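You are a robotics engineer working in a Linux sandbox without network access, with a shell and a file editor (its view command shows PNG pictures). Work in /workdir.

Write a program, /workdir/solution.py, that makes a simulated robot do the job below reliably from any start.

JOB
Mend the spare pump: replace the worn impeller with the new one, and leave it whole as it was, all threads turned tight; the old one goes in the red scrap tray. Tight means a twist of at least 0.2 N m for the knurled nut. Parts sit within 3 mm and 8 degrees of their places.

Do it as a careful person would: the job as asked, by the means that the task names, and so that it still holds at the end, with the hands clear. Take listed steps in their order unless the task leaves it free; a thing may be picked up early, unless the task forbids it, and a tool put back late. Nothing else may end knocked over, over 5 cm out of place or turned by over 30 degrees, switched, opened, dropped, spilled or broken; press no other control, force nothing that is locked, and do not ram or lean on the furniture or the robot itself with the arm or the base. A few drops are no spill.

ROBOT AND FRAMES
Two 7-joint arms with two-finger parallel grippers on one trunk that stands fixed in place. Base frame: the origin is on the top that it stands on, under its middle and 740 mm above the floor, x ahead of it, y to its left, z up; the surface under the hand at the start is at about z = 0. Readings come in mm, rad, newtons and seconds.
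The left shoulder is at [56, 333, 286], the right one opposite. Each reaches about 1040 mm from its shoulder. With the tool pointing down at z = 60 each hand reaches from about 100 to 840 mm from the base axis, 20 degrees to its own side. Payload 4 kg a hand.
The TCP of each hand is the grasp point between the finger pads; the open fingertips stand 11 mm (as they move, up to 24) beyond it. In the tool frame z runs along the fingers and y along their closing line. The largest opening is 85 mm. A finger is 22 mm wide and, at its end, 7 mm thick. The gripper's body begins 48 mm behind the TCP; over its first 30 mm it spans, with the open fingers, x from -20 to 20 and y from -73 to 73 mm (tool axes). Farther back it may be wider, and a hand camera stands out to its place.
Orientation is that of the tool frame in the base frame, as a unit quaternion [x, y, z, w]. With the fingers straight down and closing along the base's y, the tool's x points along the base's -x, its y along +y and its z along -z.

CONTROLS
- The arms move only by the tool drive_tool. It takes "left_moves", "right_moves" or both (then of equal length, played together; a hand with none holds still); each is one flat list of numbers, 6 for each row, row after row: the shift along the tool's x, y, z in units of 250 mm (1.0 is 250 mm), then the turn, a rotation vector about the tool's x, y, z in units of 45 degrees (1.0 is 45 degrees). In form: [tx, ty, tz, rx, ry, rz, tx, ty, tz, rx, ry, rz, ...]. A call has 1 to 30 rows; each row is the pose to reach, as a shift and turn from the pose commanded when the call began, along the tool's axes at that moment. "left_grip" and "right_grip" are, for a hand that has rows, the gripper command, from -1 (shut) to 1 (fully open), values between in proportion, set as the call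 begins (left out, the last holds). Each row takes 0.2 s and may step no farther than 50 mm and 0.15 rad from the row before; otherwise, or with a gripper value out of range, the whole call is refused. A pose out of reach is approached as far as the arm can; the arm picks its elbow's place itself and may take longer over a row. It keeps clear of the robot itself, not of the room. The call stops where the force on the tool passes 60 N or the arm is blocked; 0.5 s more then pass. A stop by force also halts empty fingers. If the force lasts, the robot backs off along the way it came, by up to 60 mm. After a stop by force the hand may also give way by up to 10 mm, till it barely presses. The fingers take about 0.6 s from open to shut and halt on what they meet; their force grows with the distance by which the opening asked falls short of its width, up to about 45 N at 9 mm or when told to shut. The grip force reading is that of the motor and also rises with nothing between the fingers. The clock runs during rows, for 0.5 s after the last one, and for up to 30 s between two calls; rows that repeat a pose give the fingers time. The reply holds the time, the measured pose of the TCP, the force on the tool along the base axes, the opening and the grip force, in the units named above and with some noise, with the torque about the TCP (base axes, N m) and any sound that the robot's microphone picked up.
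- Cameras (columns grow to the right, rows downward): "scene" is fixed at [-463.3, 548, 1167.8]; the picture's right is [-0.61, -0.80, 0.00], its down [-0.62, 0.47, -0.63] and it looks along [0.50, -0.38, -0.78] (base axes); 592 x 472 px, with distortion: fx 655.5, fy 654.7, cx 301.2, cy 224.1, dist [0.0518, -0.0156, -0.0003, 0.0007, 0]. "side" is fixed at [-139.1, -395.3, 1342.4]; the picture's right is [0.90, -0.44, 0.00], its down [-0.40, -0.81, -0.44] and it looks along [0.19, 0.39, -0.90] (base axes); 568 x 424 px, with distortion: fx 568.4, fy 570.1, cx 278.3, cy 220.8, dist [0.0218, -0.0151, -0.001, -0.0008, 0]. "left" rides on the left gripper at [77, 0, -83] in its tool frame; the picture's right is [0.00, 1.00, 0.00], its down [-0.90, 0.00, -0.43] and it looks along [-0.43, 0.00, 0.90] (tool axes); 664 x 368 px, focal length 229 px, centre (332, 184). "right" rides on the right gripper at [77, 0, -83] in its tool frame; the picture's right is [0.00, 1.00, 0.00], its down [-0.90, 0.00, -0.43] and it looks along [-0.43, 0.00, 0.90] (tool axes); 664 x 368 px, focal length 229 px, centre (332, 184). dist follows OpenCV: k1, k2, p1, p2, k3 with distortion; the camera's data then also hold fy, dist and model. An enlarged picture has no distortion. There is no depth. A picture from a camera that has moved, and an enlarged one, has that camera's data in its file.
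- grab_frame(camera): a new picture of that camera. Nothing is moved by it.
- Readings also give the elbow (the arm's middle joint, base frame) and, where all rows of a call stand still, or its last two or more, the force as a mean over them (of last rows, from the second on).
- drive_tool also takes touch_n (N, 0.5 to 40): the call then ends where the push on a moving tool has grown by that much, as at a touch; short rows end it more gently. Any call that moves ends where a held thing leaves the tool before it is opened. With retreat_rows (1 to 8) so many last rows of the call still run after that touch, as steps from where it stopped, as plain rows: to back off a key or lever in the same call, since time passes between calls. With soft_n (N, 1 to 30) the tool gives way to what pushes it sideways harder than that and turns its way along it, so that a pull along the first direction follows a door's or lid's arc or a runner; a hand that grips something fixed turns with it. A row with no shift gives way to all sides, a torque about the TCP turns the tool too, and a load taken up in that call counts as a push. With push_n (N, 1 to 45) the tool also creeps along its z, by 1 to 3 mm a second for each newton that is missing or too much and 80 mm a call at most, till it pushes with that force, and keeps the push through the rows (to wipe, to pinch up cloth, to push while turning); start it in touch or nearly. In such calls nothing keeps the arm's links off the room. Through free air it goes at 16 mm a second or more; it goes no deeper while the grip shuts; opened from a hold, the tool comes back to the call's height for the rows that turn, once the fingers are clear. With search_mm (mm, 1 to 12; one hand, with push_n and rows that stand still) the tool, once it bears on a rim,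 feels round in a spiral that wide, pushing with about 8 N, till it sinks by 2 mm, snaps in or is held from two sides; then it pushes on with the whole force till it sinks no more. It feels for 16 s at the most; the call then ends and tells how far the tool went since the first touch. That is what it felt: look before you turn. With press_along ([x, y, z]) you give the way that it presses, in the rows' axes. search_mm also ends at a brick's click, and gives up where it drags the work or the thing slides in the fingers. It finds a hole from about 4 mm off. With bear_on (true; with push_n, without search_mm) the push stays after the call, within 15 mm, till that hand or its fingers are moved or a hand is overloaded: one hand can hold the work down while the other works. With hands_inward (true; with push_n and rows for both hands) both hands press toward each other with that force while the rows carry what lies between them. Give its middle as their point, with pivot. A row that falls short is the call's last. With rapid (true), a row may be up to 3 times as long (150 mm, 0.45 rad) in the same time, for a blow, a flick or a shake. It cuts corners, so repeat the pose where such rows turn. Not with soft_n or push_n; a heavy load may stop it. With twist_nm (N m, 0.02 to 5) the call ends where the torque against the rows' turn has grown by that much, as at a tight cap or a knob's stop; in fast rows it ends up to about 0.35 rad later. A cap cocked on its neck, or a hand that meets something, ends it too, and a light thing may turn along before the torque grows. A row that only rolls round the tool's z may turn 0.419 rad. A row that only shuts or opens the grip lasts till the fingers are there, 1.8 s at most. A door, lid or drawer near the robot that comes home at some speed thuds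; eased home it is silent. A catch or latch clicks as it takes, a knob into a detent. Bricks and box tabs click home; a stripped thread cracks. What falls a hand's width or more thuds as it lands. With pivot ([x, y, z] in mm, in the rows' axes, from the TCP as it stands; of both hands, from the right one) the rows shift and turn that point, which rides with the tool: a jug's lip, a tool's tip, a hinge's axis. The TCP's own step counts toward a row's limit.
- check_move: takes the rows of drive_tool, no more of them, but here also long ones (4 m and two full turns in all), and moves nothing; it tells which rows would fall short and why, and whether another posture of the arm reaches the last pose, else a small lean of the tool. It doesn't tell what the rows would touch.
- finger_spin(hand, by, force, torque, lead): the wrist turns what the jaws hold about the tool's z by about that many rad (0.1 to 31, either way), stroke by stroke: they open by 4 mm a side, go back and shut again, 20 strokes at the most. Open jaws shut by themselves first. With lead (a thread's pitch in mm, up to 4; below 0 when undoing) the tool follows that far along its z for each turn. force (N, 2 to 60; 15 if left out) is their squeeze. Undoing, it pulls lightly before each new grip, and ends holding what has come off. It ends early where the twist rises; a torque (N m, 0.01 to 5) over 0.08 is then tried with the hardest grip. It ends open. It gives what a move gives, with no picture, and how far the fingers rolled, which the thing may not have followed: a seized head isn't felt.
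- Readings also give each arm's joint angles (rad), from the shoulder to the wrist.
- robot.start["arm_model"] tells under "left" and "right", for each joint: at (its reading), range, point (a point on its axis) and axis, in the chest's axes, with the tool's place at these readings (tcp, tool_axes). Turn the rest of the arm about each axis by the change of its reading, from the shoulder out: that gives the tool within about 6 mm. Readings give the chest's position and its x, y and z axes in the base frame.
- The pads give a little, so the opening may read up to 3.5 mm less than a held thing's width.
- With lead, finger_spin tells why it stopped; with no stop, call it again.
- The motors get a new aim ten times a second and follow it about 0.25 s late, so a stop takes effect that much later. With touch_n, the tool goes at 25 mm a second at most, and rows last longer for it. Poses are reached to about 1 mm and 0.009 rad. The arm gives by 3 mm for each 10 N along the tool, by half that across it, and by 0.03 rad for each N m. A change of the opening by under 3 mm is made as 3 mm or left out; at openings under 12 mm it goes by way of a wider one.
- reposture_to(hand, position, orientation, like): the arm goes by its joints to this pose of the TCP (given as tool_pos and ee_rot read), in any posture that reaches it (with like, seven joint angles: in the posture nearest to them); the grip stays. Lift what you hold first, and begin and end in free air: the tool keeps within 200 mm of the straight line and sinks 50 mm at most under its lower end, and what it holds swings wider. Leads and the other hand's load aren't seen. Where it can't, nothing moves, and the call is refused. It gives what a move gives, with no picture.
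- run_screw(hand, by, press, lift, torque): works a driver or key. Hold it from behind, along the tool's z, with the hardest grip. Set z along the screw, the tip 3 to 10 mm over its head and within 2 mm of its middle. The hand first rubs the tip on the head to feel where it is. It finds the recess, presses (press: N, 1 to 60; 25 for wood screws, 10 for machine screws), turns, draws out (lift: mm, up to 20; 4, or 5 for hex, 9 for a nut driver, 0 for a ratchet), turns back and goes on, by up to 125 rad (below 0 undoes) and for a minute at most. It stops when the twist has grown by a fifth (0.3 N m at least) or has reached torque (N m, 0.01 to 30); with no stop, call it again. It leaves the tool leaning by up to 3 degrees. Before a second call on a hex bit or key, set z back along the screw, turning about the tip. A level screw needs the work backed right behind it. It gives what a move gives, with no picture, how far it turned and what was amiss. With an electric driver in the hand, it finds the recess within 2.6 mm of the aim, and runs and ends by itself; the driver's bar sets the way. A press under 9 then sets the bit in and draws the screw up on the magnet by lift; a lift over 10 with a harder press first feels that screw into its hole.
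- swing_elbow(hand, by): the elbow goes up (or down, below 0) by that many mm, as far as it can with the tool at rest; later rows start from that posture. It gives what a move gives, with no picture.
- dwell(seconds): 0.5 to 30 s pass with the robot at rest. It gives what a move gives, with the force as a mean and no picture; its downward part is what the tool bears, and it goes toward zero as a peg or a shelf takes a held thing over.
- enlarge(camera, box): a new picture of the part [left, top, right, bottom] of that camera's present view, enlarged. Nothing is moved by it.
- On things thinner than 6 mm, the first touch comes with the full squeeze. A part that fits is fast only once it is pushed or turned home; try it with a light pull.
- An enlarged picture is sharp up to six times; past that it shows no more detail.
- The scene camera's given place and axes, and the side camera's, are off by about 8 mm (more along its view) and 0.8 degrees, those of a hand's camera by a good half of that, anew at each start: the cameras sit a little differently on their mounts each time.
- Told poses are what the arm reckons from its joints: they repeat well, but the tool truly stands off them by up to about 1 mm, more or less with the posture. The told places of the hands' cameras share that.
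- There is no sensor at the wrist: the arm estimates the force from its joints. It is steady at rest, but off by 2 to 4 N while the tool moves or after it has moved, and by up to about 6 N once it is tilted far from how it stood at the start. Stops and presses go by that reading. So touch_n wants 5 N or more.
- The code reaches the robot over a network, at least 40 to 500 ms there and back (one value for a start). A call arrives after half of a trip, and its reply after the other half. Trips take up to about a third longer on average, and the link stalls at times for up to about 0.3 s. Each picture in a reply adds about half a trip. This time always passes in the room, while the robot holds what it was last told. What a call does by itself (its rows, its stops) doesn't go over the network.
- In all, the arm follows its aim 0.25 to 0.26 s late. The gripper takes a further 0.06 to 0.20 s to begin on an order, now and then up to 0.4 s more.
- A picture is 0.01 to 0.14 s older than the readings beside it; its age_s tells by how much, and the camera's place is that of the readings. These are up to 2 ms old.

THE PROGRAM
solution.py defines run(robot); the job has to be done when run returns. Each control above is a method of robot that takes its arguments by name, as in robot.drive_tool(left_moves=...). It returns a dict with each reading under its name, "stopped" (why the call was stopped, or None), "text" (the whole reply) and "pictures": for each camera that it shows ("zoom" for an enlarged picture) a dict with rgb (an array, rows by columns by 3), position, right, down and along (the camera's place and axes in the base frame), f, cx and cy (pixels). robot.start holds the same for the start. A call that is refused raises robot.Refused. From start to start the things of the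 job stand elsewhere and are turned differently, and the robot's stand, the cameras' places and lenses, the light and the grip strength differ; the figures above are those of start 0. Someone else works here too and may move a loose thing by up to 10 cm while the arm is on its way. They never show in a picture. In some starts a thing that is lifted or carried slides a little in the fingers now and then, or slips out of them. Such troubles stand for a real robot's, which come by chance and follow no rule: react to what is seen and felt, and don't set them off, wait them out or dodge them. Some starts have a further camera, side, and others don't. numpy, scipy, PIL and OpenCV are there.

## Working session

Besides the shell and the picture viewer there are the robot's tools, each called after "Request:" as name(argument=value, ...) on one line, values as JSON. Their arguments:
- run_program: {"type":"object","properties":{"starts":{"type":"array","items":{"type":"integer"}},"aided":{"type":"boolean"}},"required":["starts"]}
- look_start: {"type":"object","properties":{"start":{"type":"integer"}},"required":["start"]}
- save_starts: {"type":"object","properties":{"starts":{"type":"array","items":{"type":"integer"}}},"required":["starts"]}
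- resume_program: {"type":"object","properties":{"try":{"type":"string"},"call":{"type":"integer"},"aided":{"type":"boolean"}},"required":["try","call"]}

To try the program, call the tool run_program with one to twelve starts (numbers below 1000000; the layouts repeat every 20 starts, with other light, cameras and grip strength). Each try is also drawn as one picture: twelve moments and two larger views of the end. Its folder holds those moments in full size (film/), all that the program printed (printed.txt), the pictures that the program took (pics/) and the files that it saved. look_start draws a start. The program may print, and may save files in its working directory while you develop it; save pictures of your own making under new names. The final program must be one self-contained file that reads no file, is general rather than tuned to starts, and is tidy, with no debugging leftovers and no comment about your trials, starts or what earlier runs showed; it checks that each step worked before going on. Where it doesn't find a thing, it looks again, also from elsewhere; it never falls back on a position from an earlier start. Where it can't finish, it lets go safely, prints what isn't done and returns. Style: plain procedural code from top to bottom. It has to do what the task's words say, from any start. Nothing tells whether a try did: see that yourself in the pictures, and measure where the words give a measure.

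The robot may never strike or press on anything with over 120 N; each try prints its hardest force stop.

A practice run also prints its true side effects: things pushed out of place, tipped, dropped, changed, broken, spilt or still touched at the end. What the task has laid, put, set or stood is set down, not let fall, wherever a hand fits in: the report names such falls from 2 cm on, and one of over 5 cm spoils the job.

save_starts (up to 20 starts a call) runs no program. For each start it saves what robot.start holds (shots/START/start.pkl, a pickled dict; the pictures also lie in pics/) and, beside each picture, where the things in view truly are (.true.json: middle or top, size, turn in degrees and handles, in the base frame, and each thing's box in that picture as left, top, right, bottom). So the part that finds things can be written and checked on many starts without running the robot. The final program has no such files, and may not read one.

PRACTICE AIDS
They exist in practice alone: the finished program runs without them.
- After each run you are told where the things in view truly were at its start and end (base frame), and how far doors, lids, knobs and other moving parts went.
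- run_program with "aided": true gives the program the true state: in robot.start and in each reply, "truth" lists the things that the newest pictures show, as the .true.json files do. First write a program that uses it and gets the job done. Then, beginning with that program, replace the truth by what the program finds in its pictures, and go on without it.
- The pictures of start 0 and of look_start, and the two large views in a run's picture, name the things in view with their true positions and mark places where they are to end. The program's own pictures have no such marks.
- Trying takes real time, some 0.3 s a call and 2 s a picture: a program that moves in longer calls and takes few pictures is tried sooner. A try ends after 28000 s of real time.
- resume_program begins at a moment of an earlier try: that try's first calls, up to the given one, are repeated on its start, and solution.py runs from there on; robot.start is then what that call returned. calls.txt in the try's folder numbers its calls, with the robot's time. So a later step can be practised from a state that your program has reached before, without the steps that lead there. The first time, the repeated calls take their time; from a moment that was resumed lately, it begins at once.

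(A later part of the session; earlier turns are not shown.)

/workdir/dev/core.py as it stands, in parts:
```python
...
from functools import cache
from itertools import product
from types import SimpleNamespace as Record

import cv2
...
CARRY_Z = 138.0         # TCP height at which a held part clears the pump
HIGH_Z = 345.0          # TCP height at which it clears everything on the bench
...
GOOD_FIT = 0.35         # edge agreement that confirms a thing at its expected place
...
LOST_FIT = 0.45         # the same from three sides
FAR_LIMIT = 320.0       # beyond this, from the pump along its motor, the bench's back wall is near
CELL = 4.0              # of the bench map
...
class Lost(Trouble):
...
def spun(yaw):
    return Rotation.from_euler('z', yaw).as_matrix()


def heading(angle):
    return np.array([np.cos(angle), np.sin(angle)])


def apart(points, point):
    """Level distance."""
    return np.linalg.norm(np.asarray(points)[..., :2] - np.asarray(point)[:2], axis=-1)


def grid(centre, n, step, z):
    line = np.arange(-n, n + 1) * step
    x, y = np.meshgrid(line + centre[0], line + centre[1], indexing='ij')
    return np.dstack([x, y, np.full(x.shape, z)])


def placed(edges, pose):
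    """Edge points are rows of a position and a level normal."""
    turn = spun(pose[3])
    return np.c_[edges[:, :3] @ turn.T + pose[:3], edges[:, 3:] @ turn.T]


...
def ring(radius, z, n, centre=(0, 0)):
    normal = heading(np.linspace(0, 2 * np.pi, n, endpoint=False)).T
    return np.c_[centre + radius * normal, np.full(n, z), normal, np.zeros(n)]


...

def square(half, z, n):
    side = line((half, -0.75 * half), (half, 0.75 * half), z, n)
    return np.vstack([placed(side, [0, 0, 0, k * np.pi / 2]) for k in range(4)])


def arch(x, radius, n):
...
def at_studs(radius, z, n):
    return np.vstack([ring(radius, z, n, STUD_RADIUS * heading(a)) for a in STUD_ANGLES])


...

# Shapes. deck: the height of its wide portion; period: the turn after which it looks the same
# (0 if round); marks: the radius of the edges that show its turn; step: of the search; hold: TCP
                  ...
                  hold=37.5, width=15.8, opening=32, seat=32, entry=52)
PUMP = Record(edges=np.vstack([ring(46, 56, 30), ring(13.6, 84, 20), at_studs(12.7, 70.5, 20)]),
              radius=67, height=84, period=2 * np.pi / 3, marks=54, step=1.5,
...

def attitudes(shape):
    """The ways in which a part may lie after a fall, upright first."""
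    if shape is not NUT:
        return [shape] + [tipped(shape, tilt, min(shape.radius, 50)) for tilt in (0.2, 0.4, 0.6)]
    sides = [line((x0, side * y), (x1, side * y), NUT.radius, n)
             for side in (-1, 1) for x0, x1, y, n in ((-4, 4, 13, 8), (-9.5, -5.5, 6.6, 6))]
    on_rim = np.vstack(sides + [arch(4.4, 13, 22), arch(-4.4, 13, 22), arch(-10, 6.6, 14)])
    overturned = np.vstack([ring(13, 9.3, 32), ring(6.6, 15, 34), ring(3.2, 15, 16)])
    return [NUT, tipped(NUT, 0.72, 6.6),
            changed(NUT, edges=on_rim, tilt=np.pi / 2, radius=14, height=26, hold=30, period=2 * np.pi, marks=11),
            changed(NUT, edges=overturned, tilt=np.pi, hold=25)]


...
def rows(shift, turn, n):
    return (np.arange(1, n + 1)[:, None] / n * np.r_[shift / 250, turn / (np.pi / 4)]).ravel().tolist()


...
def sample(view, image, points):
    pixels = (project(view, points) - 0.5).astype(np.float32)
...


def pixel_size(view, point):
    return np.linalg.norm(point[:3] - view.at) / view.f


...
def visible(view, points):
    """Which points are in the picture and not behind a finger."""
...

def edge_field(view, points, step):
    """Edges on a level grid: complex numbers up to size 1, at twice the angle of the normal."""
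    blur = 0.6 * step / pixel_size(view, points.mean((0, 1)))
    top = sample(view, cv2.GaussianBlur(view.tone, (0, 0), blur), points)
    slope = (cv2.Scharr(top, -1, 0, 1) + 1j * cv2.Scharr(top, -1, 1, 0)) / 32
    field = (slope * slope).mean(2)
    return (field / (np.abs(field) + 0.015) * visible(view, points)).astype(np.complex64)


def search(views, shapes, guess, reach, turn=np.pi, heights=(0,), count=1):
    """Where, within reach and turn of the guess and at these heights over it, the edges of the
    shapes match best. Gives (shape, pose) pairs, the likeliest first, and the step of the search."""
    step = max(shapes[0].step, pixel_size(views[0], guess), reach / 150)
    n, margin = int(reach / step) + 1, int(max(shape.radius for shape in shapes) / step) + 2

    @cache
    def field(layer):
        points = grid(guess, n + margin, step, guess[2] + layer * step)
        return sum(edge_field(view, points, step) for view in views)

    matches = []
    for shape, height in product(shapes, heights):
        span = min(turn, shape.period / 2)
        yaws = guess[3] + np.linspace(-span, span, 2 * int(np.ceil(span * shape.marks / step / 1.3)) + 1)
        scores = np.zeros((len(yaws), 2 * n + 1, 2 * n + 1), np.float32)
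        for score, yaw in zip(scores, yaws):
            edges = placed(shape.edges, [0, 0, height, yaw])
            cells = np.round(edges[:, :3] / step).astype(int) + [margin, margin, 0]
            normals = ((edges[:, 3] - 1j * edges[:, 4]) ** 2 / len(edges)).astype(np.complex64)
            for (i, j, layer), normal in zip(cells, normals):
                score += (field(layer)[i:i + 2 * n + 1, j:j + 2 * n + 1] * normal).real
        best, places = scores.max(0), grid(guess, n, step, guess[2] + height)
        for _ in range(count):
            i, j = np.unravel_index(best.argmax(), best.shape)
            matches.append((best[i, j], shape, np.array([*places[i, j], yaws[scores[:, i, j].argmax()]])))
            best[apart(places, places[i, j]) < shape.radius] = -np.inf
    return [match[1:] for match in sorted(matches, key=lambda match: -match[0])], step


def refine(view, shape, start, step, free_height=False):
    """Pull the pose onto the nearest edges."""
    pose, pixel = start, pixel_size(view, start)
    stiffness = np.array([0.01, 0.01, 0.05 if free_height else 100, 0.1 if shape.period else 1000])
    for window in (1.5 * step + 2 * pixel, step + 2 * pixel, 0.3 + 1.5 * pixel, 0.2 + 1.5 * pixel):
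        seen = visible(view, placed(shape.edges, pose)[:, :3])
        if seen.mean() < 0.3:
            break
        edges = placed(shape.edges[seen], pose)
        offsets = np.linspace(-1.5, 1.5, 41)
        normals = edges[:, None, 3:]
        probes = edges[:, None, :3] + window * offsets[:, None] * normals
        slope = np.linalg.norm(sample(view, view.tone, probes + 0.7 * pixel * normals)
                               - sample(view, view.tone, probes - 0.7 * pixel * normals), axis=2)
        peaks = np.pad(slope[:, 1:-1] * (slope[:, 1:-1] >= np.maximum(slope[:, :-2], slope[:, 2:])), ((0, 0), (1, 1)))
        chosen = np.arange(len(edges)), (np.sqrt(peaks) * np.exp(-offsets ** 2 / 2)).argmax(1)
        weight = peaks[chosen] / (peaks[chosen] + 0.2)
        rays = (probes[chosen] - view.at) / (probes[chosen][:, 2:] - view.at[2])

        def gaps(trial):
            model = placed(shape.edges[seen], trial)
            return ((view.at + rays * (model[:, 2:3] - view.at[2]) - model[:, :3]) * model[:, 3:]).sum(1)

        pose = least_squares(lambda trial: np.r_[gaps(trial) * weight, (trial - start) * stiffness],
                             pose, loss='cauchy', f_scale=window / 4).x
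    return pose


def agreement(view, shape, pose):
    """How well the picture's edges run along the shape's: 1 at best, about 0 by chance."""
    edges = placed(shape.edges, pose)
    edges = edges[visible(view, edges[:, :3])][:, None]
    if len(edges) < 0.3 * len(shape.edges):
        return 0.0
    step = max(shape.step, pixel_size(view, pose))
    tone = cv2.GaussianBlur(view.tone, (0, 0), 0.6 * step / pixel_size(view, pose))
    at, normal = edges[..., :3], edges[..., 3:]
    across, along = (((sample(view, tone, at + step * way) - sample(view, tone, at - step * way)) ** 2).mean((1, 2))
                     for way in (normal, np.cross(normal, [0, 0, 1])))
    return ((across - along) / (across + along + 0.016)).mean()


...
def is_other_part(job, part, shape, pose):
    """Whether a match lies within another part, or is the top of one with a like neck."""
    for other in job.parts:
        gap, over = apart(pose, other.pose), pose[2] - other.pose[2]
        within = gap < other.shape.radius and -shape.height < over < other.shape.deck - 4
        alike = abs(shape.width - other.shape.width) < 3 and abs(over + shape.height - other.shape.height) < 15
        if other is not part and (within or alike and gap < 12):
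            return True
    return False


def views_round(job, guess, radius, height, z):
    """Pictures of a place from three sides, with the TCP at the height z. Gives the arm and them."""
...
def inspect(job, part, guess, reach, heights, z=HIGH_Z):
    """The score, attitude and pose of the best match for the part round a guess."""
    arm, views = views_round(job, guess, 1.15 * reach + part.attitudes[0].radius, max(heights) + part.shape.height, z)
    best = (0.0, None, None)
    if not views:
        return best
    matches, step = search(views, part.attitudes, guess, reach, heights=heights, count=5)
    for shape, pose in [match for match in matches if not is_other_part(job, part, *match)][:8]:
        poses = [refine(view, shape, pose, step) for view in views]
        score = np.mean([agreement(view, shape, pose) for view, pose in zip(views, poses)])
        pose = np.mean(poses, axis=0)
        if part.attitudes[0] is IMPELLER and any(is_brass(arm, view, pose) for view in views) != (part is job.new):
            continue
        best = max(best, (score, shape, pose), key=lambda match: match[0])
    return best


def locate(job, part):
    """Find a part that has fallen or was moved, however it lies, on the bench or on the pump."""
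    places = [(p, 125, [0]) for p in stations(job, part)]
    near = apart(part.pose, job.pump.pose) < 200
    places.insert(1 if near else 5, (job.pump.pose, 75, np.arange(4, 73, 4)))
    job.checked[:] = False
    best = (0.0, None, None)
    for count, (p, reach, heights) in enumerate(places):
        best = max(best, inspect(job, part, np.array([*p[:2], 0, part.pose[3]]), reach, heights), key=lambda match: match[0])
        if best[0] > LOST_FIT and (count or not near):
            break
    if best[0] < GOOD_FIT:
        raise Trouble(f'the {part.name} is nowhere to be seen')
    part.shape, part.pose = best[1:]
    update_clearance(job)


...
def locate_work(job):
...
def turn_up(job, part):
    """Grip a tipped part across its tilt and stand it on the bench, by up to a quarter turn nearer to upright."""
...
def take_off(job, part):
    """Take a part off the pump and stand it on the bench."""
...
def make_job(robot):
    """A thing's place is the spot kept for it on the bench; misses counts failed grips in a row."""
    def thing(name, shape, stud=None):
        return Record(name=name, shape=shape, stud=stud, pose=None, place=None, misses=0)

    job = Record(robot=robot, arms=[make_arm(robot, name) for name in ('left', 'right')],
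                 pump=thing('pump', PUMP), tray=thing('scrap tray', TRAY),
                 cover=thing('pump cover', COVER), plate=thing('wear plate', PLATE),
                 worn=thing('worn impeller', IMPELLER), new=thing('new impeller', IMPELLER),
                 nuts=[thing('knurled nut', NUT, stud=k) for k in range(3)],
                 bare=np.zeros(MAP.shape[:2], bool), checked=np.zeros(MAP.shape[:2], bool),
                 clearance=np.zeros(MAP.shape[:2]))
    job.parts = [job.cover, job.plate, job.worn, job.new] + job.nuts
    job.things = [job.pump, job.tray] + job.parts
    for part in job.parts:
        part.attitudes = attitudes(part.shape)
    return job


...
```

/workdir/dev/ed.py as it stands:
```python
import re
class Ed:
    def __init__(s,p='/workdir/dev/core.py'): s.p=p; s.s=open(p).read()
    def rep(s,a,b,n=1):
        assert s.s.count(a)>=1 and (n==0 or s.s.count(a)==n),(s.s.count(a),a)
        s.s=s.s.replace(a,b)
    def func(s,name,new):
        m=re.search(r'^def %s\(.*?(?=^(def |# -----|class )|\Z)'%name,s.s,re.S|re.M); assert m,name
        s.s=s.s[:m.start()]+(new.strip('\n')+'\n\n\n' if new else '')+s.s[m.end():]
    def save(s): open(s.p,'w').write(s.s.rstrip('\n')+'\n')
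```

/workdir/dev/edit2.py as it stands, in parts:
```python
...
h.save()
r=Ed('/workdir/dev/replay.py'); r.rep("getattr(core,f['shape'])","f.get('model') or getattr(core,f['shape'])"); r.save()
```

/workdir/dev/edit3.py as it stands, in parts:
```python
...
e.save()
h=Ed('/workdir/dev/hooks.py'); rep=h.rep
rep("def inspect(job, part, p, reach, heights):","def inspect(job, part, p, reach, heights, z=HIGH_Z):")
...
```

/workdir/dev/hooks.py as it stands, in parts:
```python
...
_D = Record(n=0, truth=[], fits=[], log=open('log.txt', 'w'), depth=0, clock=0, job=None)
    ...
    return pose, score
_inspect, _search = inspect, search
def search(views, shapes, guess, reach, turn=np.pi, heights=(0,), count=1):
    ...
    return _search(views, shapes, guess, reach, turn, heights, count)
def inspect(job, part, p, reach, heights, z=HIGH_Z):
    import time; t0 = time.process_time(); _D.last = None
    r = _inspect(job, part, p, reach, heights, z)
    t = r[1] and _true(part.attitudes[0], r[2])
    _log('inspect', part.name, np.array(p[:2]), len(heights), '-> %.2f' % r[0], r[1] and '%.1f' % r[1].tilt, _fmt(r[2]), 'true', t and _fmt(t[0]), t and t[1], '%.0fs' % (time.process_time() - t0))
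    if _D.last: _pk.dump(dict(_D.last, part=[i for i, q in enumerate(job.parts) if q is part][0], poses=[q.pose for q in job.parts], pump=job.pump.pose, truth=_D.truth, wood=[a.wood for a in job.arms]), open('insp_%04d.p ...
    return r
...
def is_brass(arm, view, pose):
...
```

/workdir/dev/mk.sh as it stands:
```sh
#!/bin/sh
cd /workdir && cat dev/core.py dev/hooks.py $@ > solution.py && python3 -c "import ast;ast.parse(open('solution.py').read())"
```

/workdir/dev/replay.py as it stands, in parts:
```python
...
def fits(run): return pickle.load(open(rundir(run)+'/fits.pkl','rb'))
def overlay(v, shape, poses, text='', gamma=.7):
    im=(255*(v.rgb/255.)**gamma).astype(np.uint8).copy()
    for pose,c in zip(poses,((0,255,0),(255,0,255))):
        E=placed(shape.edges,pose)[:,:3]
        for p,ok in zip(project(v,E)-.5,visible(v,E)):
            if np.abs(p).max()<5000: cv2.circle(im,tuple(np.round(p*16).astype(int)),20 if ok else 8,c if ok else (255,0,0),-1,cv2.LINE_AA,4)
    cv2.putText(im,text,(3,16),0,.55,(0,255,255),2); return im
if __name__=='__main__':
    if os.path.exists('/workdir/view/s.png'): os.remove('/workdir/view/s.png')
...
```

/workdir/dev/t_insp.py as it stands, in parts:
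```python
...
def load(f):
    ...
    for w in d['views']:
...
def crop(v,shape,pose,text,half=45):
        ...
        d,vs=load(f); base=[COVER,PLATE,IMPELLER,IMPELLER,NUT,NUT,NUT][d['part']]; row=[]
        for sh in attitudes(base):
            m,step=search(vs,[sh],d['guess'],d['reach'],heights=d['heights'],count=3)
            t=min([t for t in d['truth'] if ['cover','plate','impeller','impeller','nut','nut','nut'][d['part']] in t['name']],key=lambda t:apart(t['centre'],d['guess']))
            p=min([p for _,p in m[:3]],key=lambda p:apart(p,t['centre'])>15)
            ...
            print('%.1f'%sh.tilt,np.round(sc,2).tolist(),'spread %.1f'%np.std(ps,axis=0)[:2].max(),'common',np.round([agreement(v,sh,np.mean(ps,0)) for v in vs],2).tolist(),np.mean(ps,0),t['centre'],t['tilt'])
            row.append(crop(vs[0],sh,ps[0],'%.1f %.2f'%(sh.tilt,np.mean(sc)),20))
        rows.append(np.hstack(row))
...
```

View /workdir/view/s.png

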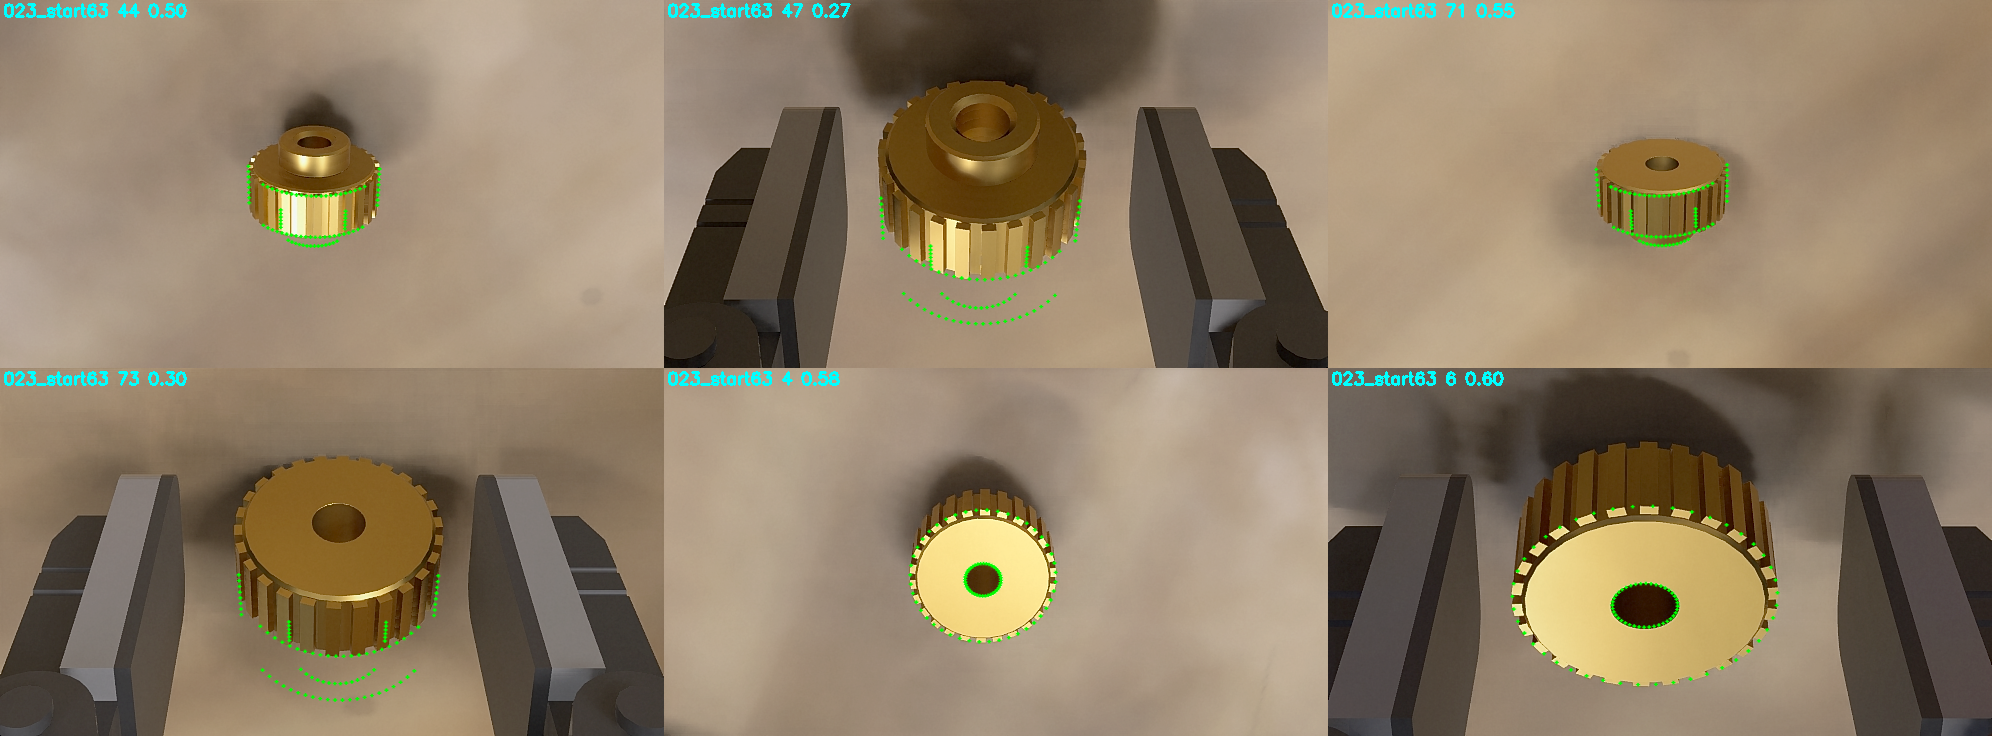

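```bash
cd /workdir && cat > dev/edit4.py <<'E'
from ed import Ed
e=Ed(); rep=e.rep
for f in ('line','arch','tipped'): e.func(f,'')
e.func('square','''
def square(half, z, n):
    side = np.array([[half, t * half, z, 1, 0, 0] for t in np.linspace(-0.75, 0.75, n)])
    return np.vstack([placed(side, [0, 0, 0, k * np.pi / 2]) for k in range(4)])
''')
a=e.s.index('# Shapes.'); b=e.s.index('PUMP = Record')
e.s=e.s[:a]+'''# Shapes. edges: the sharp ones, as seen from above; solid: its cylinders (radius, from, to), the
# widest first; period: the turn after which it looks the same (0 if round); marks: the radius of
# the edges that show its turn; step: of the search; hold: TCP height over its underside when
# gripped; seat and entry: its underside's height at home in the pump, and just clear of it.
NUT = Record(edges=np.vstack([ring(13, 14.4, 44), ring(3.2, 15, 40)]),
             solid=[(12.7, 5.5, 15), (6.6, 0, 5.5)], bore=3.2, radius=13, height=15, tilt=0,
             period=0, marks=0, step=0.4, hold=27, width=25.7, opening=38, seat=56, entry=71)
COVER = Record(edges=np.vstack([ring(46, 8, 60), ring(13.6, 36, 40), ring(17.6, 36, 20),
                                at_studs(11.5, 8, 16), at_studs(3.6, 8, 16)]),
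               solid=[(46, 0, 8), (17.6, 8, 36)], bore=13.6, radius=66, height=36, tilt=0,
               period=2 * np.pi / 3, marks=54, step=1.0, hold=38, width=34.8, opening=52, seat=48, entry=72)
PLATE = Record(edges=np.vstack([ring(34, 2, 60), ring(9.1, 18, 40), ring(12.7, 18, 16)]),
               solid=[(34, 0, 2), (12.7, 2, 18)], bore=9.1, radius=34, height=18, tilt=0,
               period=0, marks=0, step=0.7, hold=29, width=25.6, opening=42, seat=44, entry=62)
IMPELLER = Record(edges=np.vstack([ring(27, 2, 44), ring(7.5, 25.5, 20), square(3.9, 26, 10)]),
                  solid=[(27, 0, 2), (7.8, 2, 26)], bore=4.4, radius=27, height=26, tilt=0,
                  period=np.pi / 2, marks=5, step=0.5, hold=37.5, width=15.8, opening=32, seat=32, entry=52)
'''+e.s[b:]
e.func('changed','''
def tipped(shape, tilt):
    """The shape tipped toward its x, with the point to grip over its pose. Its edges depend on the view."""
    turn, grasp = Rotation.from_euler('y', tilt).as_matrix(), shape.height - 6
    ends = np.vstack([ring(r, z - grasp, 24)[:, :3] for r, *span in shape.solid for z in span]) @ turn.T
    lift = -ends[:, 2].min()
    round_about_z = abs(np.sin(tilt)) < 0.01
    return Record(**{**vars(shape), 'edges': None, 'tilt': tilt, 'turn': turn, 'origin': [0, 0, lift] - grasp * turn[:, 2],
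                     'radius': apart(ends, (0, 0)).max(), 'height': np.ptp(ends[:, 2]), 'hold': max(lift, 8) + 17,
                     'period': 0 if round_about_z else 2 * np.pi, 'marks': 9, 'step': max(shape.step, 0.9)})
''')
e.func('attitudes','''
def attitudes(shape):
    """The ways in which a part may lie after a fall."""
    return [tipped(shape, tilt) for tilt in ((0, 0.73, np.pi / 2, np.pi) if shape is NUT else (0, 0.2, 0.4, 0.6))]
''')
rep('''def edge_field(''','''def outline(view, shape, pose):
    """The shape's edges. Of a tipped one, those rims and flanks of its solid that the view shows."""
    if shape.edges is not None:
        return shape.edges
    eye = ((view.at - pose[:3]) @ spun(pose[3]) - shape.origin) @ shape.turn
    top = max(high for _, _, high in shape.solid)
    circles = [(r, z) for r, *span in shape.solid for z in span] + [(shape.bore, 0), (shape.bore, top)]
    rims = np.vstack([ring(r, z, int(np.clip(4 * r, 30, 70))) for r, z in circles])
    aside = heading(np.arctan2(eye[1], eye[0]) + np.pi / 2)
    flanks = [[*(side * r * aside), z] for r, low, high in shape.solid for side in (-1, 1) for z in np.arange(low + 1, high, 1.5)]
    points = np.vstack([rims[:, :3], flanks])
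    tangents = np.vstack([np.cross([0, 0, 1], rims[:, 3:]), np.tile([0, 0, 1], (len(flanks), 1))])
    rays = (eye - points) / np.linalg.norm(eye)
    probes = points + np.geomspace(0.7, 40, 14)[:, None, None] * rays
    hidden = np.any([(apart(probes, (0, 0)) < r - 0.1) & (probes[..., 2] > low + 0.1) & (probes[..., 2] < high - 0.1)
                     for r, low, high in shape.solid], axis=(0, 1))
    normals = np.cross(tangents, rays) @ shape.turn.T * [1, 1, 0]
    size = np.linalg.norm(normals, axis=1, keepdims=True)
    return np.c_[points @ shape.turn.T + shape.origin, normals / (size + 1e-9)][~hidden & (size[:, 0] > 0.35)]


def edge_field(''')
rep('''    def field(layer):
        points = grid(guess, n + margin, step, guess[2] + layer * step)
        return sum(edge_field(view, points, step) for view in views)
''','''    def field(k, layer):
        return edge_field(views[k], grid(guess, n + margin, step, guess[2] + layer * step), step)
''')
rep('''        for score, yaw in zip(scores, yaws):
            edges = placed(shape.edges, [0, 0, height, yaw])
''','''        for (score, yaw), (k, view) in product(zip(scores, yaws), enumerate(views)):
            edges = placed(outline(view, shape, [*guess[:3], yaw]), [0, 0, height, yaw])
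''')
rep("score += (field(layer)[","score += (field(k, layer)[")
rep('''    pose, pixel = start, pixel_size(view, start)
''','''    pose, pixel, model = start, pixel_size(view, start), outline(view, shape, start)
''')
rep("seen = visible(view, placed(shape.edges, pose)[:, :3])","seen = visible(view, placed(model, pose)[:, :3])")
rep("edges = placed(shape.edges[seen], pose)","edges = placed(model[seen], pose)")
rep('''            model = placed(shape.edges[seen], trial)
            return ((view.at + rays * (model[:, 2:3] - view.at[2]) - model[:, :3]) * model[:, 3:]).sum(1)''',
'''            moved = placed(model[seen], trial)
            return ((view.at + rays * (moved[:, 2:3] - view.at[2]) - moved[:, :3]) * moved[:, 3:]).sum(1)''')
rep('''    edges = placed(shape.edges, pose)
    edges = edges[visible(view, edges[:, :3])][:, None]
    if len(edges) < 0.3 * len(shape.edges):
        return 0.0
''','''    edges = placed(outline(view, shape, pose), pose)
    seen = visible(view, edges[:, :3])
    if seen.mean() < 0.3:
        return 0.0
    edges = edges[seen][:, None]
''')
rep("over < other.shape.deck - 4","over < other.shape.solid[0][2] - 4")
e.save()
r=Ed('/workdir/dev/replay.py'); r.rep("E=placed(shape.edges,pose)","E=placed(outline(v,shape,pose),pose)"); r.save()
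E
cd dev && python3 edit4.py && cat > t_att.py <<'E'
from t_insp import *
from multiprocessing import Pool
def one(f):
    d,vs=load(f); base=[COVER,PLATE,IMPELLER,IMPELLER,NUT,NUT,NUT][d['part']]
    t=min([t for t in d['truth'] if ['cover','plate','impeller','impeller','nut','nut','nut'][d['part']] in t['name']],key=lambda t:apart(t['centre'],d['guess']))
    res=[];ims=[]
    for sh in attitudes(base):
        sh.step=STEP
        m,step=search(vs,[sh],np.array([*t['centre'][:2],0,0]),10,heights=d['heights']); p=m[0][1]
        ps=[refine(v,sh,p,step) for v in vs]; sc=[agreement(v,sh,q) for v,q in zip(vs,ps)]; c=np.mean(ps,0)
        res.append((np.mean(sc),np.mean([agreement(v,sh,c) for v in vs]),np.mean([agreement(v,sh,p) for v in vs])))
        ims.append(crop(vs[0],sh,ps[0],'%.1f %.2f'%(sh.tilt,np.mean(sc)),20))
    return f[-27:-4].replace('start','').replace('/insp',''),t['tilt'],d['reach'],np.array(res),np.hstack(ims)
STEP=float(os.environ.get('STEP',.9))
if __name__=='__main__':
    R=Pool(2).map(one,sys.argv[1:])
    for n,t,r,s,_ in R:
        k=int(np.abs(np.array([0,42,90,180])-t).argmin())
        print(n,t,r,' | '.join(' '.join('%2d'%(100*x) for x in s[:,c])+' m%+3d'%(100*(s[k,c]-np.delete(s[:,c],k).max())) for c in range(3)))
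    cv2.imwrite('/workdir/view/s.png',np.vstack([r[4] for r in R[:3]])[...,::-1])
E
python3 t_att.py ../runs/021_start53/insp_0011.pkl ../runs/023_start63/insp_00{38,27,65}.pkl $(for s in 63 69 71 62; do ls ../runs/022_start$s/insp*; done)
```

```text
s/021_53_0011 180 125 87 65 24 74 m-13 | 83 64 23 72 m-10 | 83 64 27 73 m-10
s/023_63_0038 90 10 35 34 77 30 m+41 | 35 36 76 31 m+39 | 36 36 74 30 m+37
s/023_63_0027 90 125 40 43 62 40 m+18 | 39 41 58 31 m+16 | 43 47 56 32 m +9
s/023_63_0065 90 10 38 35 74 29 m+36 | 36 36 74 29 m+37 | 37 36 75 29 m+37
s/022_63_0147 0 125 88 67 33 63 m+21 | 86 68 31 60 m+18 | 86 69 30 60 m+17
s/022_63_0153 0 10 75 44 28 42 m+31 | 75 41 27 47 m+27 | 75 45 28 48 m+27
s/022_69_0159 0 125 90 70 34 64 m+19 | 91 70 33 61 m+20 | 91 71 33 61 m+20
s/022_69_0165 0 10 68 47 30 41 m+21 | 70 45 32 43 m+25 | 69 46 32 45 m+23
s/022_71_0158 0 125 90 70 33 63 m+19 | 89 71 32 60 m+17 | 89 71 34 61 m+17
s/022_71_0164 0 10 74 41 30 43 m+30 | 73 42 29 45 m+27 | 72 45 34 46 m+25
s/022_62_0161 0 125 89 74 35 63 m+15 | 89 72 34 61 m+17 | 89 71 33 61 m+18
s/022_62_0167 0 10 75 45 27 44 m+30 | 75 42 27 44 m+30 | 78 43 32 46 m+32
```

```bash
cd /workdir && cat > dev/edit5.py <<'E'
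from ed import Ed
e=Ed(); rep=e.rep
e.func('inspect','''
def best_match(job, part, guess, reach, heights, z):
    """The score, attitude and pose that fit the part best round a guess, as seen from three sides."""
    arm, views = views_round(job, guess, 1.15 * reach + part.kind.radius, max(heights) + part.kind.height, z)
    if not views:
        return NO_MATCH
    matches, step = search(views, attitudes(part.kind), guess, reach, heights=heights, count=5)
    scored = [NO_MATCH]
    for shape, pose in [match for match in matches if not is_other_part(job, part, *match)][:12]:
        pose = np.mean([refine(view, shape, pose, step) for view in views], axis=0)
        if part.kind is not IMPELLER or any(is_brass(arm, view, pose) for view in views) == (part is job.new):
            scored.append((np.mean([agreement(view, shape, pose) for view in views]), shape, pose))
    return max(scored, key=itemgetter(0))


def inspect(job, part, p, reach, heights):
    """The best match round a place, from high up; if it is any good, from close by, where its attitude shows."""
    match = best_match(job, part, np.array([*p[:2], 0, part.pose[3]]), reach, heights, HIGH_Z)
    if match[0] < GOOD_FIT:
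        return match
    guess = match[2]
    heights = [0] if guess[2] == 0 else np.arange(-4, 5, 2)
    return best_match(job, part, np.array([*guess[:3], part.pose[3]]), 10, heights, CARRY_Z + guess[2] / 2)
''')
rep('''    best = (0.0, None, None)
    for count, (p, reach, heights) in enumerate(places):
        best = max(best, inspect(job, part, np.array([*p[:2], 0, part.pose[3]]), reach, heights), key=lambda match: match[0])
''','''    best = NO_MATCH
    for count, place in enumerate(places):
        best = max(best, inspect(job, part, *place), key=itemgetter(0))
''')
rep("    part.shape, part.pose = best[1:]\n","    part.shape, part.pose = best[1] if best[1].tilt else part.kind, best[2]\n")
rep("from itertools import product\n","from itertools import product\nfrom operator import itemgetter\n")
rep("FAR_LIMIT = 320.0 ","NO_MATCH = (0.0, None, None)\nFAR_LIMIT = 320.0 ")
rep('''    for part in job.parts:
        part.attitudes = attitudes(part.shape)
''','')
rep("Record(name=name, shape=shape, stud=stud","Record(name=name, kind=shape, shape=shape, stud=stud")
rep('''    """A thing's place is the spot kept for it on the bench; misses counts failed grips in a row."""''','''    """A thing's shape is its kind as it lies now; its place is the spot kept for it on the bench;
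    misses counts failed grips in a row."""''')
rep("heights = [0] if guess[2] == 0 else","heights = [0] if guess[2] < 1 else")
e.save()
h=Ed('/workdir/dev/hooks.py'); rep=h.rep
rep("_inspect, _search = inspect, search","_inspect, _search = best_match, search")
rep("def inspect(job, part, p, reach, heights, z=HIGH_Z):","def best_match(job, part, p, reach, heights, z):")
rep("part.attitudes[0]","part.kind")
h.save()
E
cd dev && python3 edit5.py && cd .. && cat > dev/x_tip.py <<'E'
def _see(job, nut):
    global attitudes
    sc, sh, pose = best_match(job, nut, np.array([*nut.pose[:2], 0, 0]), 125, [0], HIGH_Z)
    t = min([t for t in _D.truth if 'nut' in t['name']], key=lambda t: apart(t['centre'], nut.pose))
    full = attitudes
    attitudes = lambda shape: [min(full(NUT), key=lambda a: abs(np.degrees(a.tilt) - t['tilt']))]
    sc, nut.shape, nut.pose = best_match(job, nut, np.array([*t['centre'][:2], 0, 0]), 10, [0], CARRY_Z)
    attitudes = full
    print(t['tilt'], end=' ')
def _tip(job, nut, tilt):
    keep = nut.shape
    nut.shape = Record(**{**vars(tipped(NUT, -keep.tilt)), 'tilt': tilt})
    nut.pose[3] += np.pi
    turn_up(job, nut)
    nut.shape = keep
def mend(job, to_do):
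    nut = job.nuts[0]
    if nut.pose is None:
        locate_work(job)
        for q in job.parts: q.place = None
        take_off(job, nut)
    _see(job, nut)
    for step in (np.pi / 2, np.pi / 2, None, None, 0.8, None):
        if step and nut.shape.tilt < 3: _tip(job, nut, step)
        elif nut.shape.tilt: turn_up(job, nut)
        _see(job, nut)
    del to_do[:]
E
echo "def make_job(robot): return _load('/workdir/runs/022_start63/state_0153_end.pkl', robot)" > dev/x_load.py; dev/mk.sh dev/x_tip.py dev/x_load.py
```

```text
(no output)
```

Request:
resume_program(try="022_start63", call=153, aided=true)

```text
start 63: the program ran to its end; ended at 1021 s after 182 calls; force stops 0; side effects: none; picture: runs/024_start63/film.png
truly, at the start (base frame, mm): new impeller middle [142.0, 188.0, 13.0], turned 124.0 degrees; wear plate middle [210.0, 50.0, 53.0], turned -90.0 degrees; pump cover middle [200.0, 50.0, 66.0], turned -90.0 degrees; knurled nut middle [237.0, 3.0, 63.0], turned -90.0 degrees; knurled nut middle [237.0, 97.0, 63.0], turned -90.0 degrees; knurled nut middle [156.0, 50.0, 63.0], turned -90.0 degrees; worn impeller middle [210.0, 50.0, 45.0], turned -90.0 degrees; red scrap tray top [190.0, -220.0, 4.0], turned -90.0 degrees; leaflet middle [520.0, -39.0, 133.0], turned -90.0 degrees; scrap tray middle [190.0, -220.0, 15.0], turned -90.0 degrees; thread tape middle [570.0, -430.0, 8.0], turned -90.0 degrees; parts box middle [560.0, 490.0, 58.0], turned -85.0 degrees
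truly, at the end (base frame, mm): new impeller middle [142.0, 188.0, 13.0], turned 124.0 degrees; wear plate middle [210.0, 50.0, 53.0], turned -90.0 degrees; pump cover middle [200.0, 50.0, 66.0], turned -90.0 degrees; knurled nut middle [237.0, 3.0, 63.0], turned -90.0 degrees; knurled nut middle [300.0, 179.0, 8.0], turned 5.0 degrees; knurled nut middle [156.0, 50.0, 63.0], turned -90.0 degrees; worn impeller middle [210.0, 50.0, 45.0], turned -90.0 degrees; red scrap tray top [190.0, -220.0, 4.0], turned -90.0 degrees
0 90 180 0 0 0 0 The pump is mended.
calls 182 clock 1021.3
```

```bash
cd /workdir && dev/L 024_start63 72 112 150 "repos\|> free\|> inspect" | cut -d' ' -f1,3- | head -30; cd dev;  python3 t_att.py $(ls ../runs/024_start63/insp* | sed -n '3,8p')
```

```text
 613.4 inspect knurled nut [420.0 304.0] 1 -> 0.86 0.0 [416.7 304.2 0.0 -0.0] true [418.0 305.0 0.0 91.0] 180 6s
 659.3 inspect knurled nut [418.0 305.0] 1 -> 0.60 3.1 [416.8 304.2 0.0 0.0] true [418.0 305.0 0.0 91.0] 180 1s
 659.3 > turn_up knurled nut
 659.3 < free_place [420.0 304.0 0.0 0.0]
 659.3 > grip left knurled nut -0.2
 678.7 . l - {'left_grip': -0.11} -> [421.0 304.1 137.8] y175.7 F [ 2.6 -0.8 -0.2] T0.02 w38.0 
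 678.7 fit nut/3.1 guess [416.8 304.2 0.0 0.0] -> [417.0 304.0 0.0 0.0] score 0.52 err [-1.0 -1.0 0.0 0.0] tilt 180
 684.0 . l drive [ 22.3 0.2 108.9 0.0] {'touch_n': 10} -> [420.6 303.8 26.7] y175.7 F [1.5 0.6 1.0] T0.04 w38.0 
 684.0 fit nut/3.1 guess [417.0 304.0 0.0 0.0] -> [417.3 304.4 0.0 0.0] score 0.64 err [-0.7 -0.6 0.0 0.0] tilt 180
 685.2 . l drive [ 0.5 -0.4 -0.2 0.0] {'touch_n': 10} -> [420.8 303.8 27.0] y175.7 F [1.5 0.6 1.0] T0.05 w38.0 
 686.3 . l - {'left_grip': -1.0} -> [421.1 304.1 27.2] y175.7 F [1.3 0.3 0.6] T-0.01 w26.1 
 686.3 < grip True
 687.5 . l drive [ -22.1 0.0 -109.0 0.0] -> [421.1 304.0 138.2] y175.7 F [ 1.6 0.6 -2.0] T-0.05 w26.1 
 693.4 . l drive [-18.2 0.0 32.6 0.0] {'touch_n': 20} -> [407.2 317.2 105.7] y134.9 F [ 3.3 1.5 -1.2] T-0.38 w26.1 
 697.2 . l drive [-76.6 0.0 22.9 -0.0] {'touch_n': 12} -> [406.7 316.7 26.1] y135.0 F [0.8 1.3 2.3] T0.00 w26.1 
 698.6 . l drive [-19.2 0.0 5.7 0.0] {'touch_n': 7} -> [406.8 317.0 25.6] y134.9 F [2.2 2.8 0.3] T-0.53 w26.1 STOP4 touch
 699.6 . l - {'left_grip': -0.11} -> [406.3 316.9 26.4] y134.8 F [3.6 2.3 2.1] T-0.51 w37.7 
 700.9 . l drive [107.2 0.1 -33.8 0.0] -> [406.1 317.9 137.4] y134.8 F [ 1.8 2.4 -3.1] T-0.34 w37.7 
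 703.7 . l drive [ 0.0 0.0 0.0 -0.0] -> [405.6 318.2 138.3] y135.1 F [-0.1 0.8 -0.8] T0.03 w37.7 
 725.8 inspect knurled nut [420.0 304.0] 1 -> 0.87 0.0 [409.7 319.4 -0.0 -0.0] true [411.0 320.0 0.0 -179.0] 0 6s
s/024_63_0039 90 125 49 45 61 39 m+12 | 43 42 56 35 m+13 | 44 48 54 36 m +5
s/024_63_0050 90 10 36 37 75 30 m+38 | 36 36 72 28 m+35 | 37 37 68 30 m+30
s/024_63_0073 180 125 85 62 39 73 m-12 | 85 65 34 74 m-11 | 85 66 35 74 m-11
s/024_63_0084 180 10 62 41 29 58 m -4 | 64 41 33 59 m -4 | 63 44 35 66 m +2
s/024_63_0108 0 125 89 72 33 62 m+16 | 87 70 33 60 m+16 | 87 70 33 60 m+16
s/024_63_0117 0 10 73 40 34 45 m+27 | 71 45 32 46 m+25 | 75 46 35 45 m+28
```

```bash
cd /workdir/dev && F="../runs/024_start63/insp_00{50,84}.pkl ../runs/024_start63/insp_0117.pkl ../runs/022_start69/insp_0165.pkl"; for s in 0.4 0.6; do STEP=$s python3 t_att.py $(eval echo $F); done; python3 - <<'E'
from t_insp import *
d,vs=load('../runs/024_start63/insp_0084.pkl'); rows=[]
for sh in (attitudes(NUT)[0],attitudes(NUT)[3]):
    m,step=search(vs,[sh],d['guess'],10); p=np.mean([refine(v,sh,m[0][1],step) for v in vs],0)
    rows.append(np.hstack([crop(v,sh,p,'%.2f'%agreement(v,sh,p),20) for v in vs]))
cv2.imwrite('/workdir/view/s.png',np.hstack(rows)[...,::-1])
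E
```

```text
s/024_63_0050 90 10 27 27 69 21 m+41 | 27 25 69 20 m+42 | 28 24 69 20 m+41
s/024_63_0084 180 10 41 32 19 47 m +5 | 42 35 19 45 m +3 | 43 36 25 54 m+11
s/024_63_0117 0 10 44 29 26 34 m +9 | 39 24 26 33 m +6 | 49 28 27 34 m+15
s/022_69_0165 0 10 44 27 20 36 m +7 | 48 26 23 35 m+12 | 48 28 23 34 m+14
s/024_63_0050 90 10 30 31 73 23 m+41 | 31 31 72 24 m+40 | 31 31 69 24 m+37
s/024_63_0084 180 10 46 36 28 47 m +1 | 49 35 28 48 m -1 | 47 37 30 52 m +4
s/024_63_0117 0 10 48 29 28 34 m+13 | 46 33 24 35 m+10 | 55 32 27 38 m+17
s/022_69_0165 0 10 47 32 22 36 m+10 | 49 32 28 37 m+11 | 59 33 29 37 m+21
```

View /workdir/view/s.png

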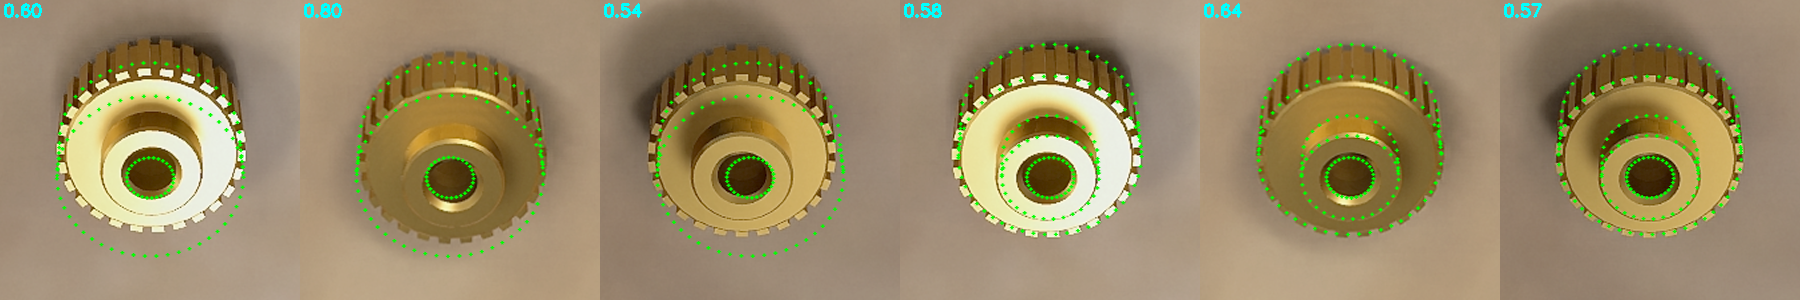

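```bash
cd /workdir/dev && cat > t_att2.py <<'E'
from t_insp import *
from multiprocessing import Pool
def measures(view,shape,pose):
    edges=placed(outline(view,shape,pose),pose); edges=edges[visible(view,edges[:,:3])][:,None]
    at,normal=edges[...,:3],edges[...,3:]; out=[]
    step=shape.step; tone=cv2.GaussianBlur(view.tone,(0,0),0.6*step/pixel_size(view,pose))
    def g(o,way): return ((sample(view,tone,at+o*normal+step*way)-sample(view,tone,at+o*normal-step*way))**2).mean((1,2))
    ac,al=g(0,normal),g(0,np.cross(normal,[0,0,1]))
    for c in (0.016,0.3,1.5): out.append(((ac-al)/(ac+al+c)).mean())
    for d in (1.5,2.5):
        side=(g(-d*step,normal)+g(d*step,normal))/2
        out.append(((ac-side)/(ac+side+0.05)).mean())
    side=(g(-2*step,normal)+g(2*step,normal))/2
    out.append(((ac-(al+side)/2)/(ac+(al+side)/2+0.05)).mean())
    return out
def one(f):
    d,vs=load(f); base=[COVER,PLATE,IMPELLER,IMPELLER,NUT,NUT,NUT][d['part']]
    t=min([t for t in d['truth'] if ['cover','plate','impeller','impeller','nut','nut','nut'][d['part']] in t['name']],key=lambda t:apart(t['centre'],d['guess']))
    res=[]
    for sh in attitudes(base):
        m,step=search(vs,[sh],np.array([*t['centre'][:2],0,0]),10,heights=d['heights']); p=m[0][1]
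        c=np.mean([refine(v,sh,p,step) for v in vs],0)
        res.append(np.mean([measures(v,sh,c) for v in vs],0))
    return f[-27:-4].replace('start','').replace('/insp','')[2:],t['tilt'],d['reach'],np.array(res)
if __name__=='__main__':
    for n,t,r,s in Pool(2).map(one,sys.argv[1:]):
        k=int(np.abs(np.array([0,42,90,180])-t).argmin())
        print(n,'%3d %3d'%(t,r),' | '.join('%2d %+3d'%(100*s[k,c],100*(s[k,c]-np.delete(s[:,c],k).max())) for c in range(s.shape[1])))
E
python3 t_att2.py ../runs/021_start53/insp_0011.pkl $(ls ../runs/024_start63/insp* | sed -n '3,8p') $(for s in 69 71; do ls ../runs/022_start$s/insp*; done)
```

```text
021_53_0011 180 125 72 -10 | 58  -7 | 40  -7 |  0  -8 | 12 -21 | 21 -18
024_63_0039  90 125 56 +13 | 47 +19 | 31 +15 | 17 +21 | 36 +32 | 35 +27
024_63_0050  90  10 72 +35 | 65 +34 | 50 +26 | 30 +27 | 55 +39 | 51 +39
024_63_0073 180 125 74 -11 | 60  -9 | 42  -6 | 11  +0 | 17 -22 | 30 -13
024_63_0084 180  10 59  -4 | 55  +1 | 44  +3 | 19 +19 | 31 +21 | 33 +18
024_63_0108   0 125 87 +16 | 73 +19 | 52 +15 | 27 +20 | 50 +26 | 56 +25
024_63_0117   0  10 71 +25 | 66 +28 | 53 +25 | 38 +44 | 67 +63 | 59 +54
022_69_0159   0 125 91 +20 | 75 +20 | 53 +14 | 23 +13 | 50 +21 | 55 +20
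022_69_0165   0  10 70 +25 | 64 +26 | 49 +19 | 37 +37 | 61 +47 | 55 +47
022_71_0158   0 125 89 +17 | 73 +20 | 51 +16 | 21 +20 | 48 +32 | 53 +28
022_71_0164   0  10 73 +27 | 67 +29 | 52 +24 | 46 +50 | 67 +63 | 63 +57
```

```bash
cd /workdir && cat > dev/edit6.py <<'E'
from ed import Ed
e=Ed(); rep=e.rep
e.func('agreement','''
def agreement(view, shape, pose, strict=False):
    """How well the picture's edges run along the shape's: 1 at best, about 0 by chance.
    If strict, edges that run close beside the shape's count against it."""
    edges = placed(outline(view, shape, pose), pose)
    seen = visible(view, edges[:, :3])
    if seen.mean() < 0.3:
        return 0.0
    step = max(shape.step, pixel_size(view, pose))
    tone = cv2.GaussianBlur(view.tone, (0, 0), 0.6 * step / pixel_size(view, pose))
    at, normal = edges[seen, None, :3], step * edges[seen, None, 3:]

    def contrast(points, way):
        return ((sample(view, tone, points + way) - sample(view, tone, points - way)) ** 2).mean((1, 2))

    across, rival = contrast(at, normal), contrast(at, np.cross(normal, [0, 0, 1]))
    if strict:
        rival = rival / 2 + (contrast(at + 2.3 * normal, normal) + contrast(at - 2.3 * normal, normal)) / 4 + 0.015
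    return ((across - rival) / (across + rival + 0.016)).mean()
''')
rep('''    scored = [NO_MATCH]
''','''    fits = []
''')
rep('''            scored.append((np.mean([agreement(view, shape, pose) for view in views]), shape, pose))
    return max(scored, key=itemgetter(0))
''','''            fits.append((shape, pose))
    if not fits:
        return NO_MATCH
    best = max(fits, key=lambda pair: sum(agreement(view, *pair, strict=True) for view in views))
    return np.mean([agreement(view, *best) for view in views]), *best
''')
e.save()
E
cd dev && python3 edit6.py && cd .. && cat > dev/x_tip.py <<'E'
def _see(job, nut):
    locate(job, nut)
    t = min([t for t in _D.truth if 'nut' in t['name']], key=lambda t: apart(t['centre'], nut.pose))
    print('%d/%d' % (np.degrees(nut.shape.tilt), t['tilt']), end=' ')
def _tip(job, nut, tilt):
    keep = nut.shape
    nut.shape = Record(**{**vars(tipped(NUT, -keep.tilt)), 'tilt': tilt})
    nut.pose[3] += np.pi
    turn_up(job, nut)
    nut.shape = keep
def mend(job, to_do):
    nut = job.nuts[0]
    if nut.pose is None:
        locate_work(job)
        for q in job.parts: q.place = None
        take_off(job, nut)
    for step in (np.pi / 2, np.pi / 2, None, None, 0.97, None):
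        if step and nut.shape.tilt < 3: _tip(job, nut, step)
        elif nut.shape.tilt: turn_up(job, nut)
        else: continue
        _see(job, nut)
    del to_do[:]
E
dev/mk.sh dev/x_tip.py; cd dev; python3 - <<'E'
from t_insp import *
import core
for f in ('../runs/024_start63/insp_0084.pkl','../runs/024_start63/insp_0050.pkl'):
    d,vs=load(f)
    parts=[Record(pose=p,shape=s,kind=s) for p,s in zip(d['poses'],[COVER,PLATE,IMPELLER,IMPELLER,NUT,NUT,NUT])]
    job=Record(parts=parts,new=parts[3]); core.views_round=lambda *a:(None,vs)
    r=core.best_match(job,parts[d['part']],d['guess'],d['reach'],d['heights'],0); print(r[0],r[1].tilt,r[2])
E
```

```text
0.59617025 3.141592653589793 [416.8 304.2   0.    0. ]
0.72549886 1.5707963267948966 [415.9 302.   -0.    2.3]
```

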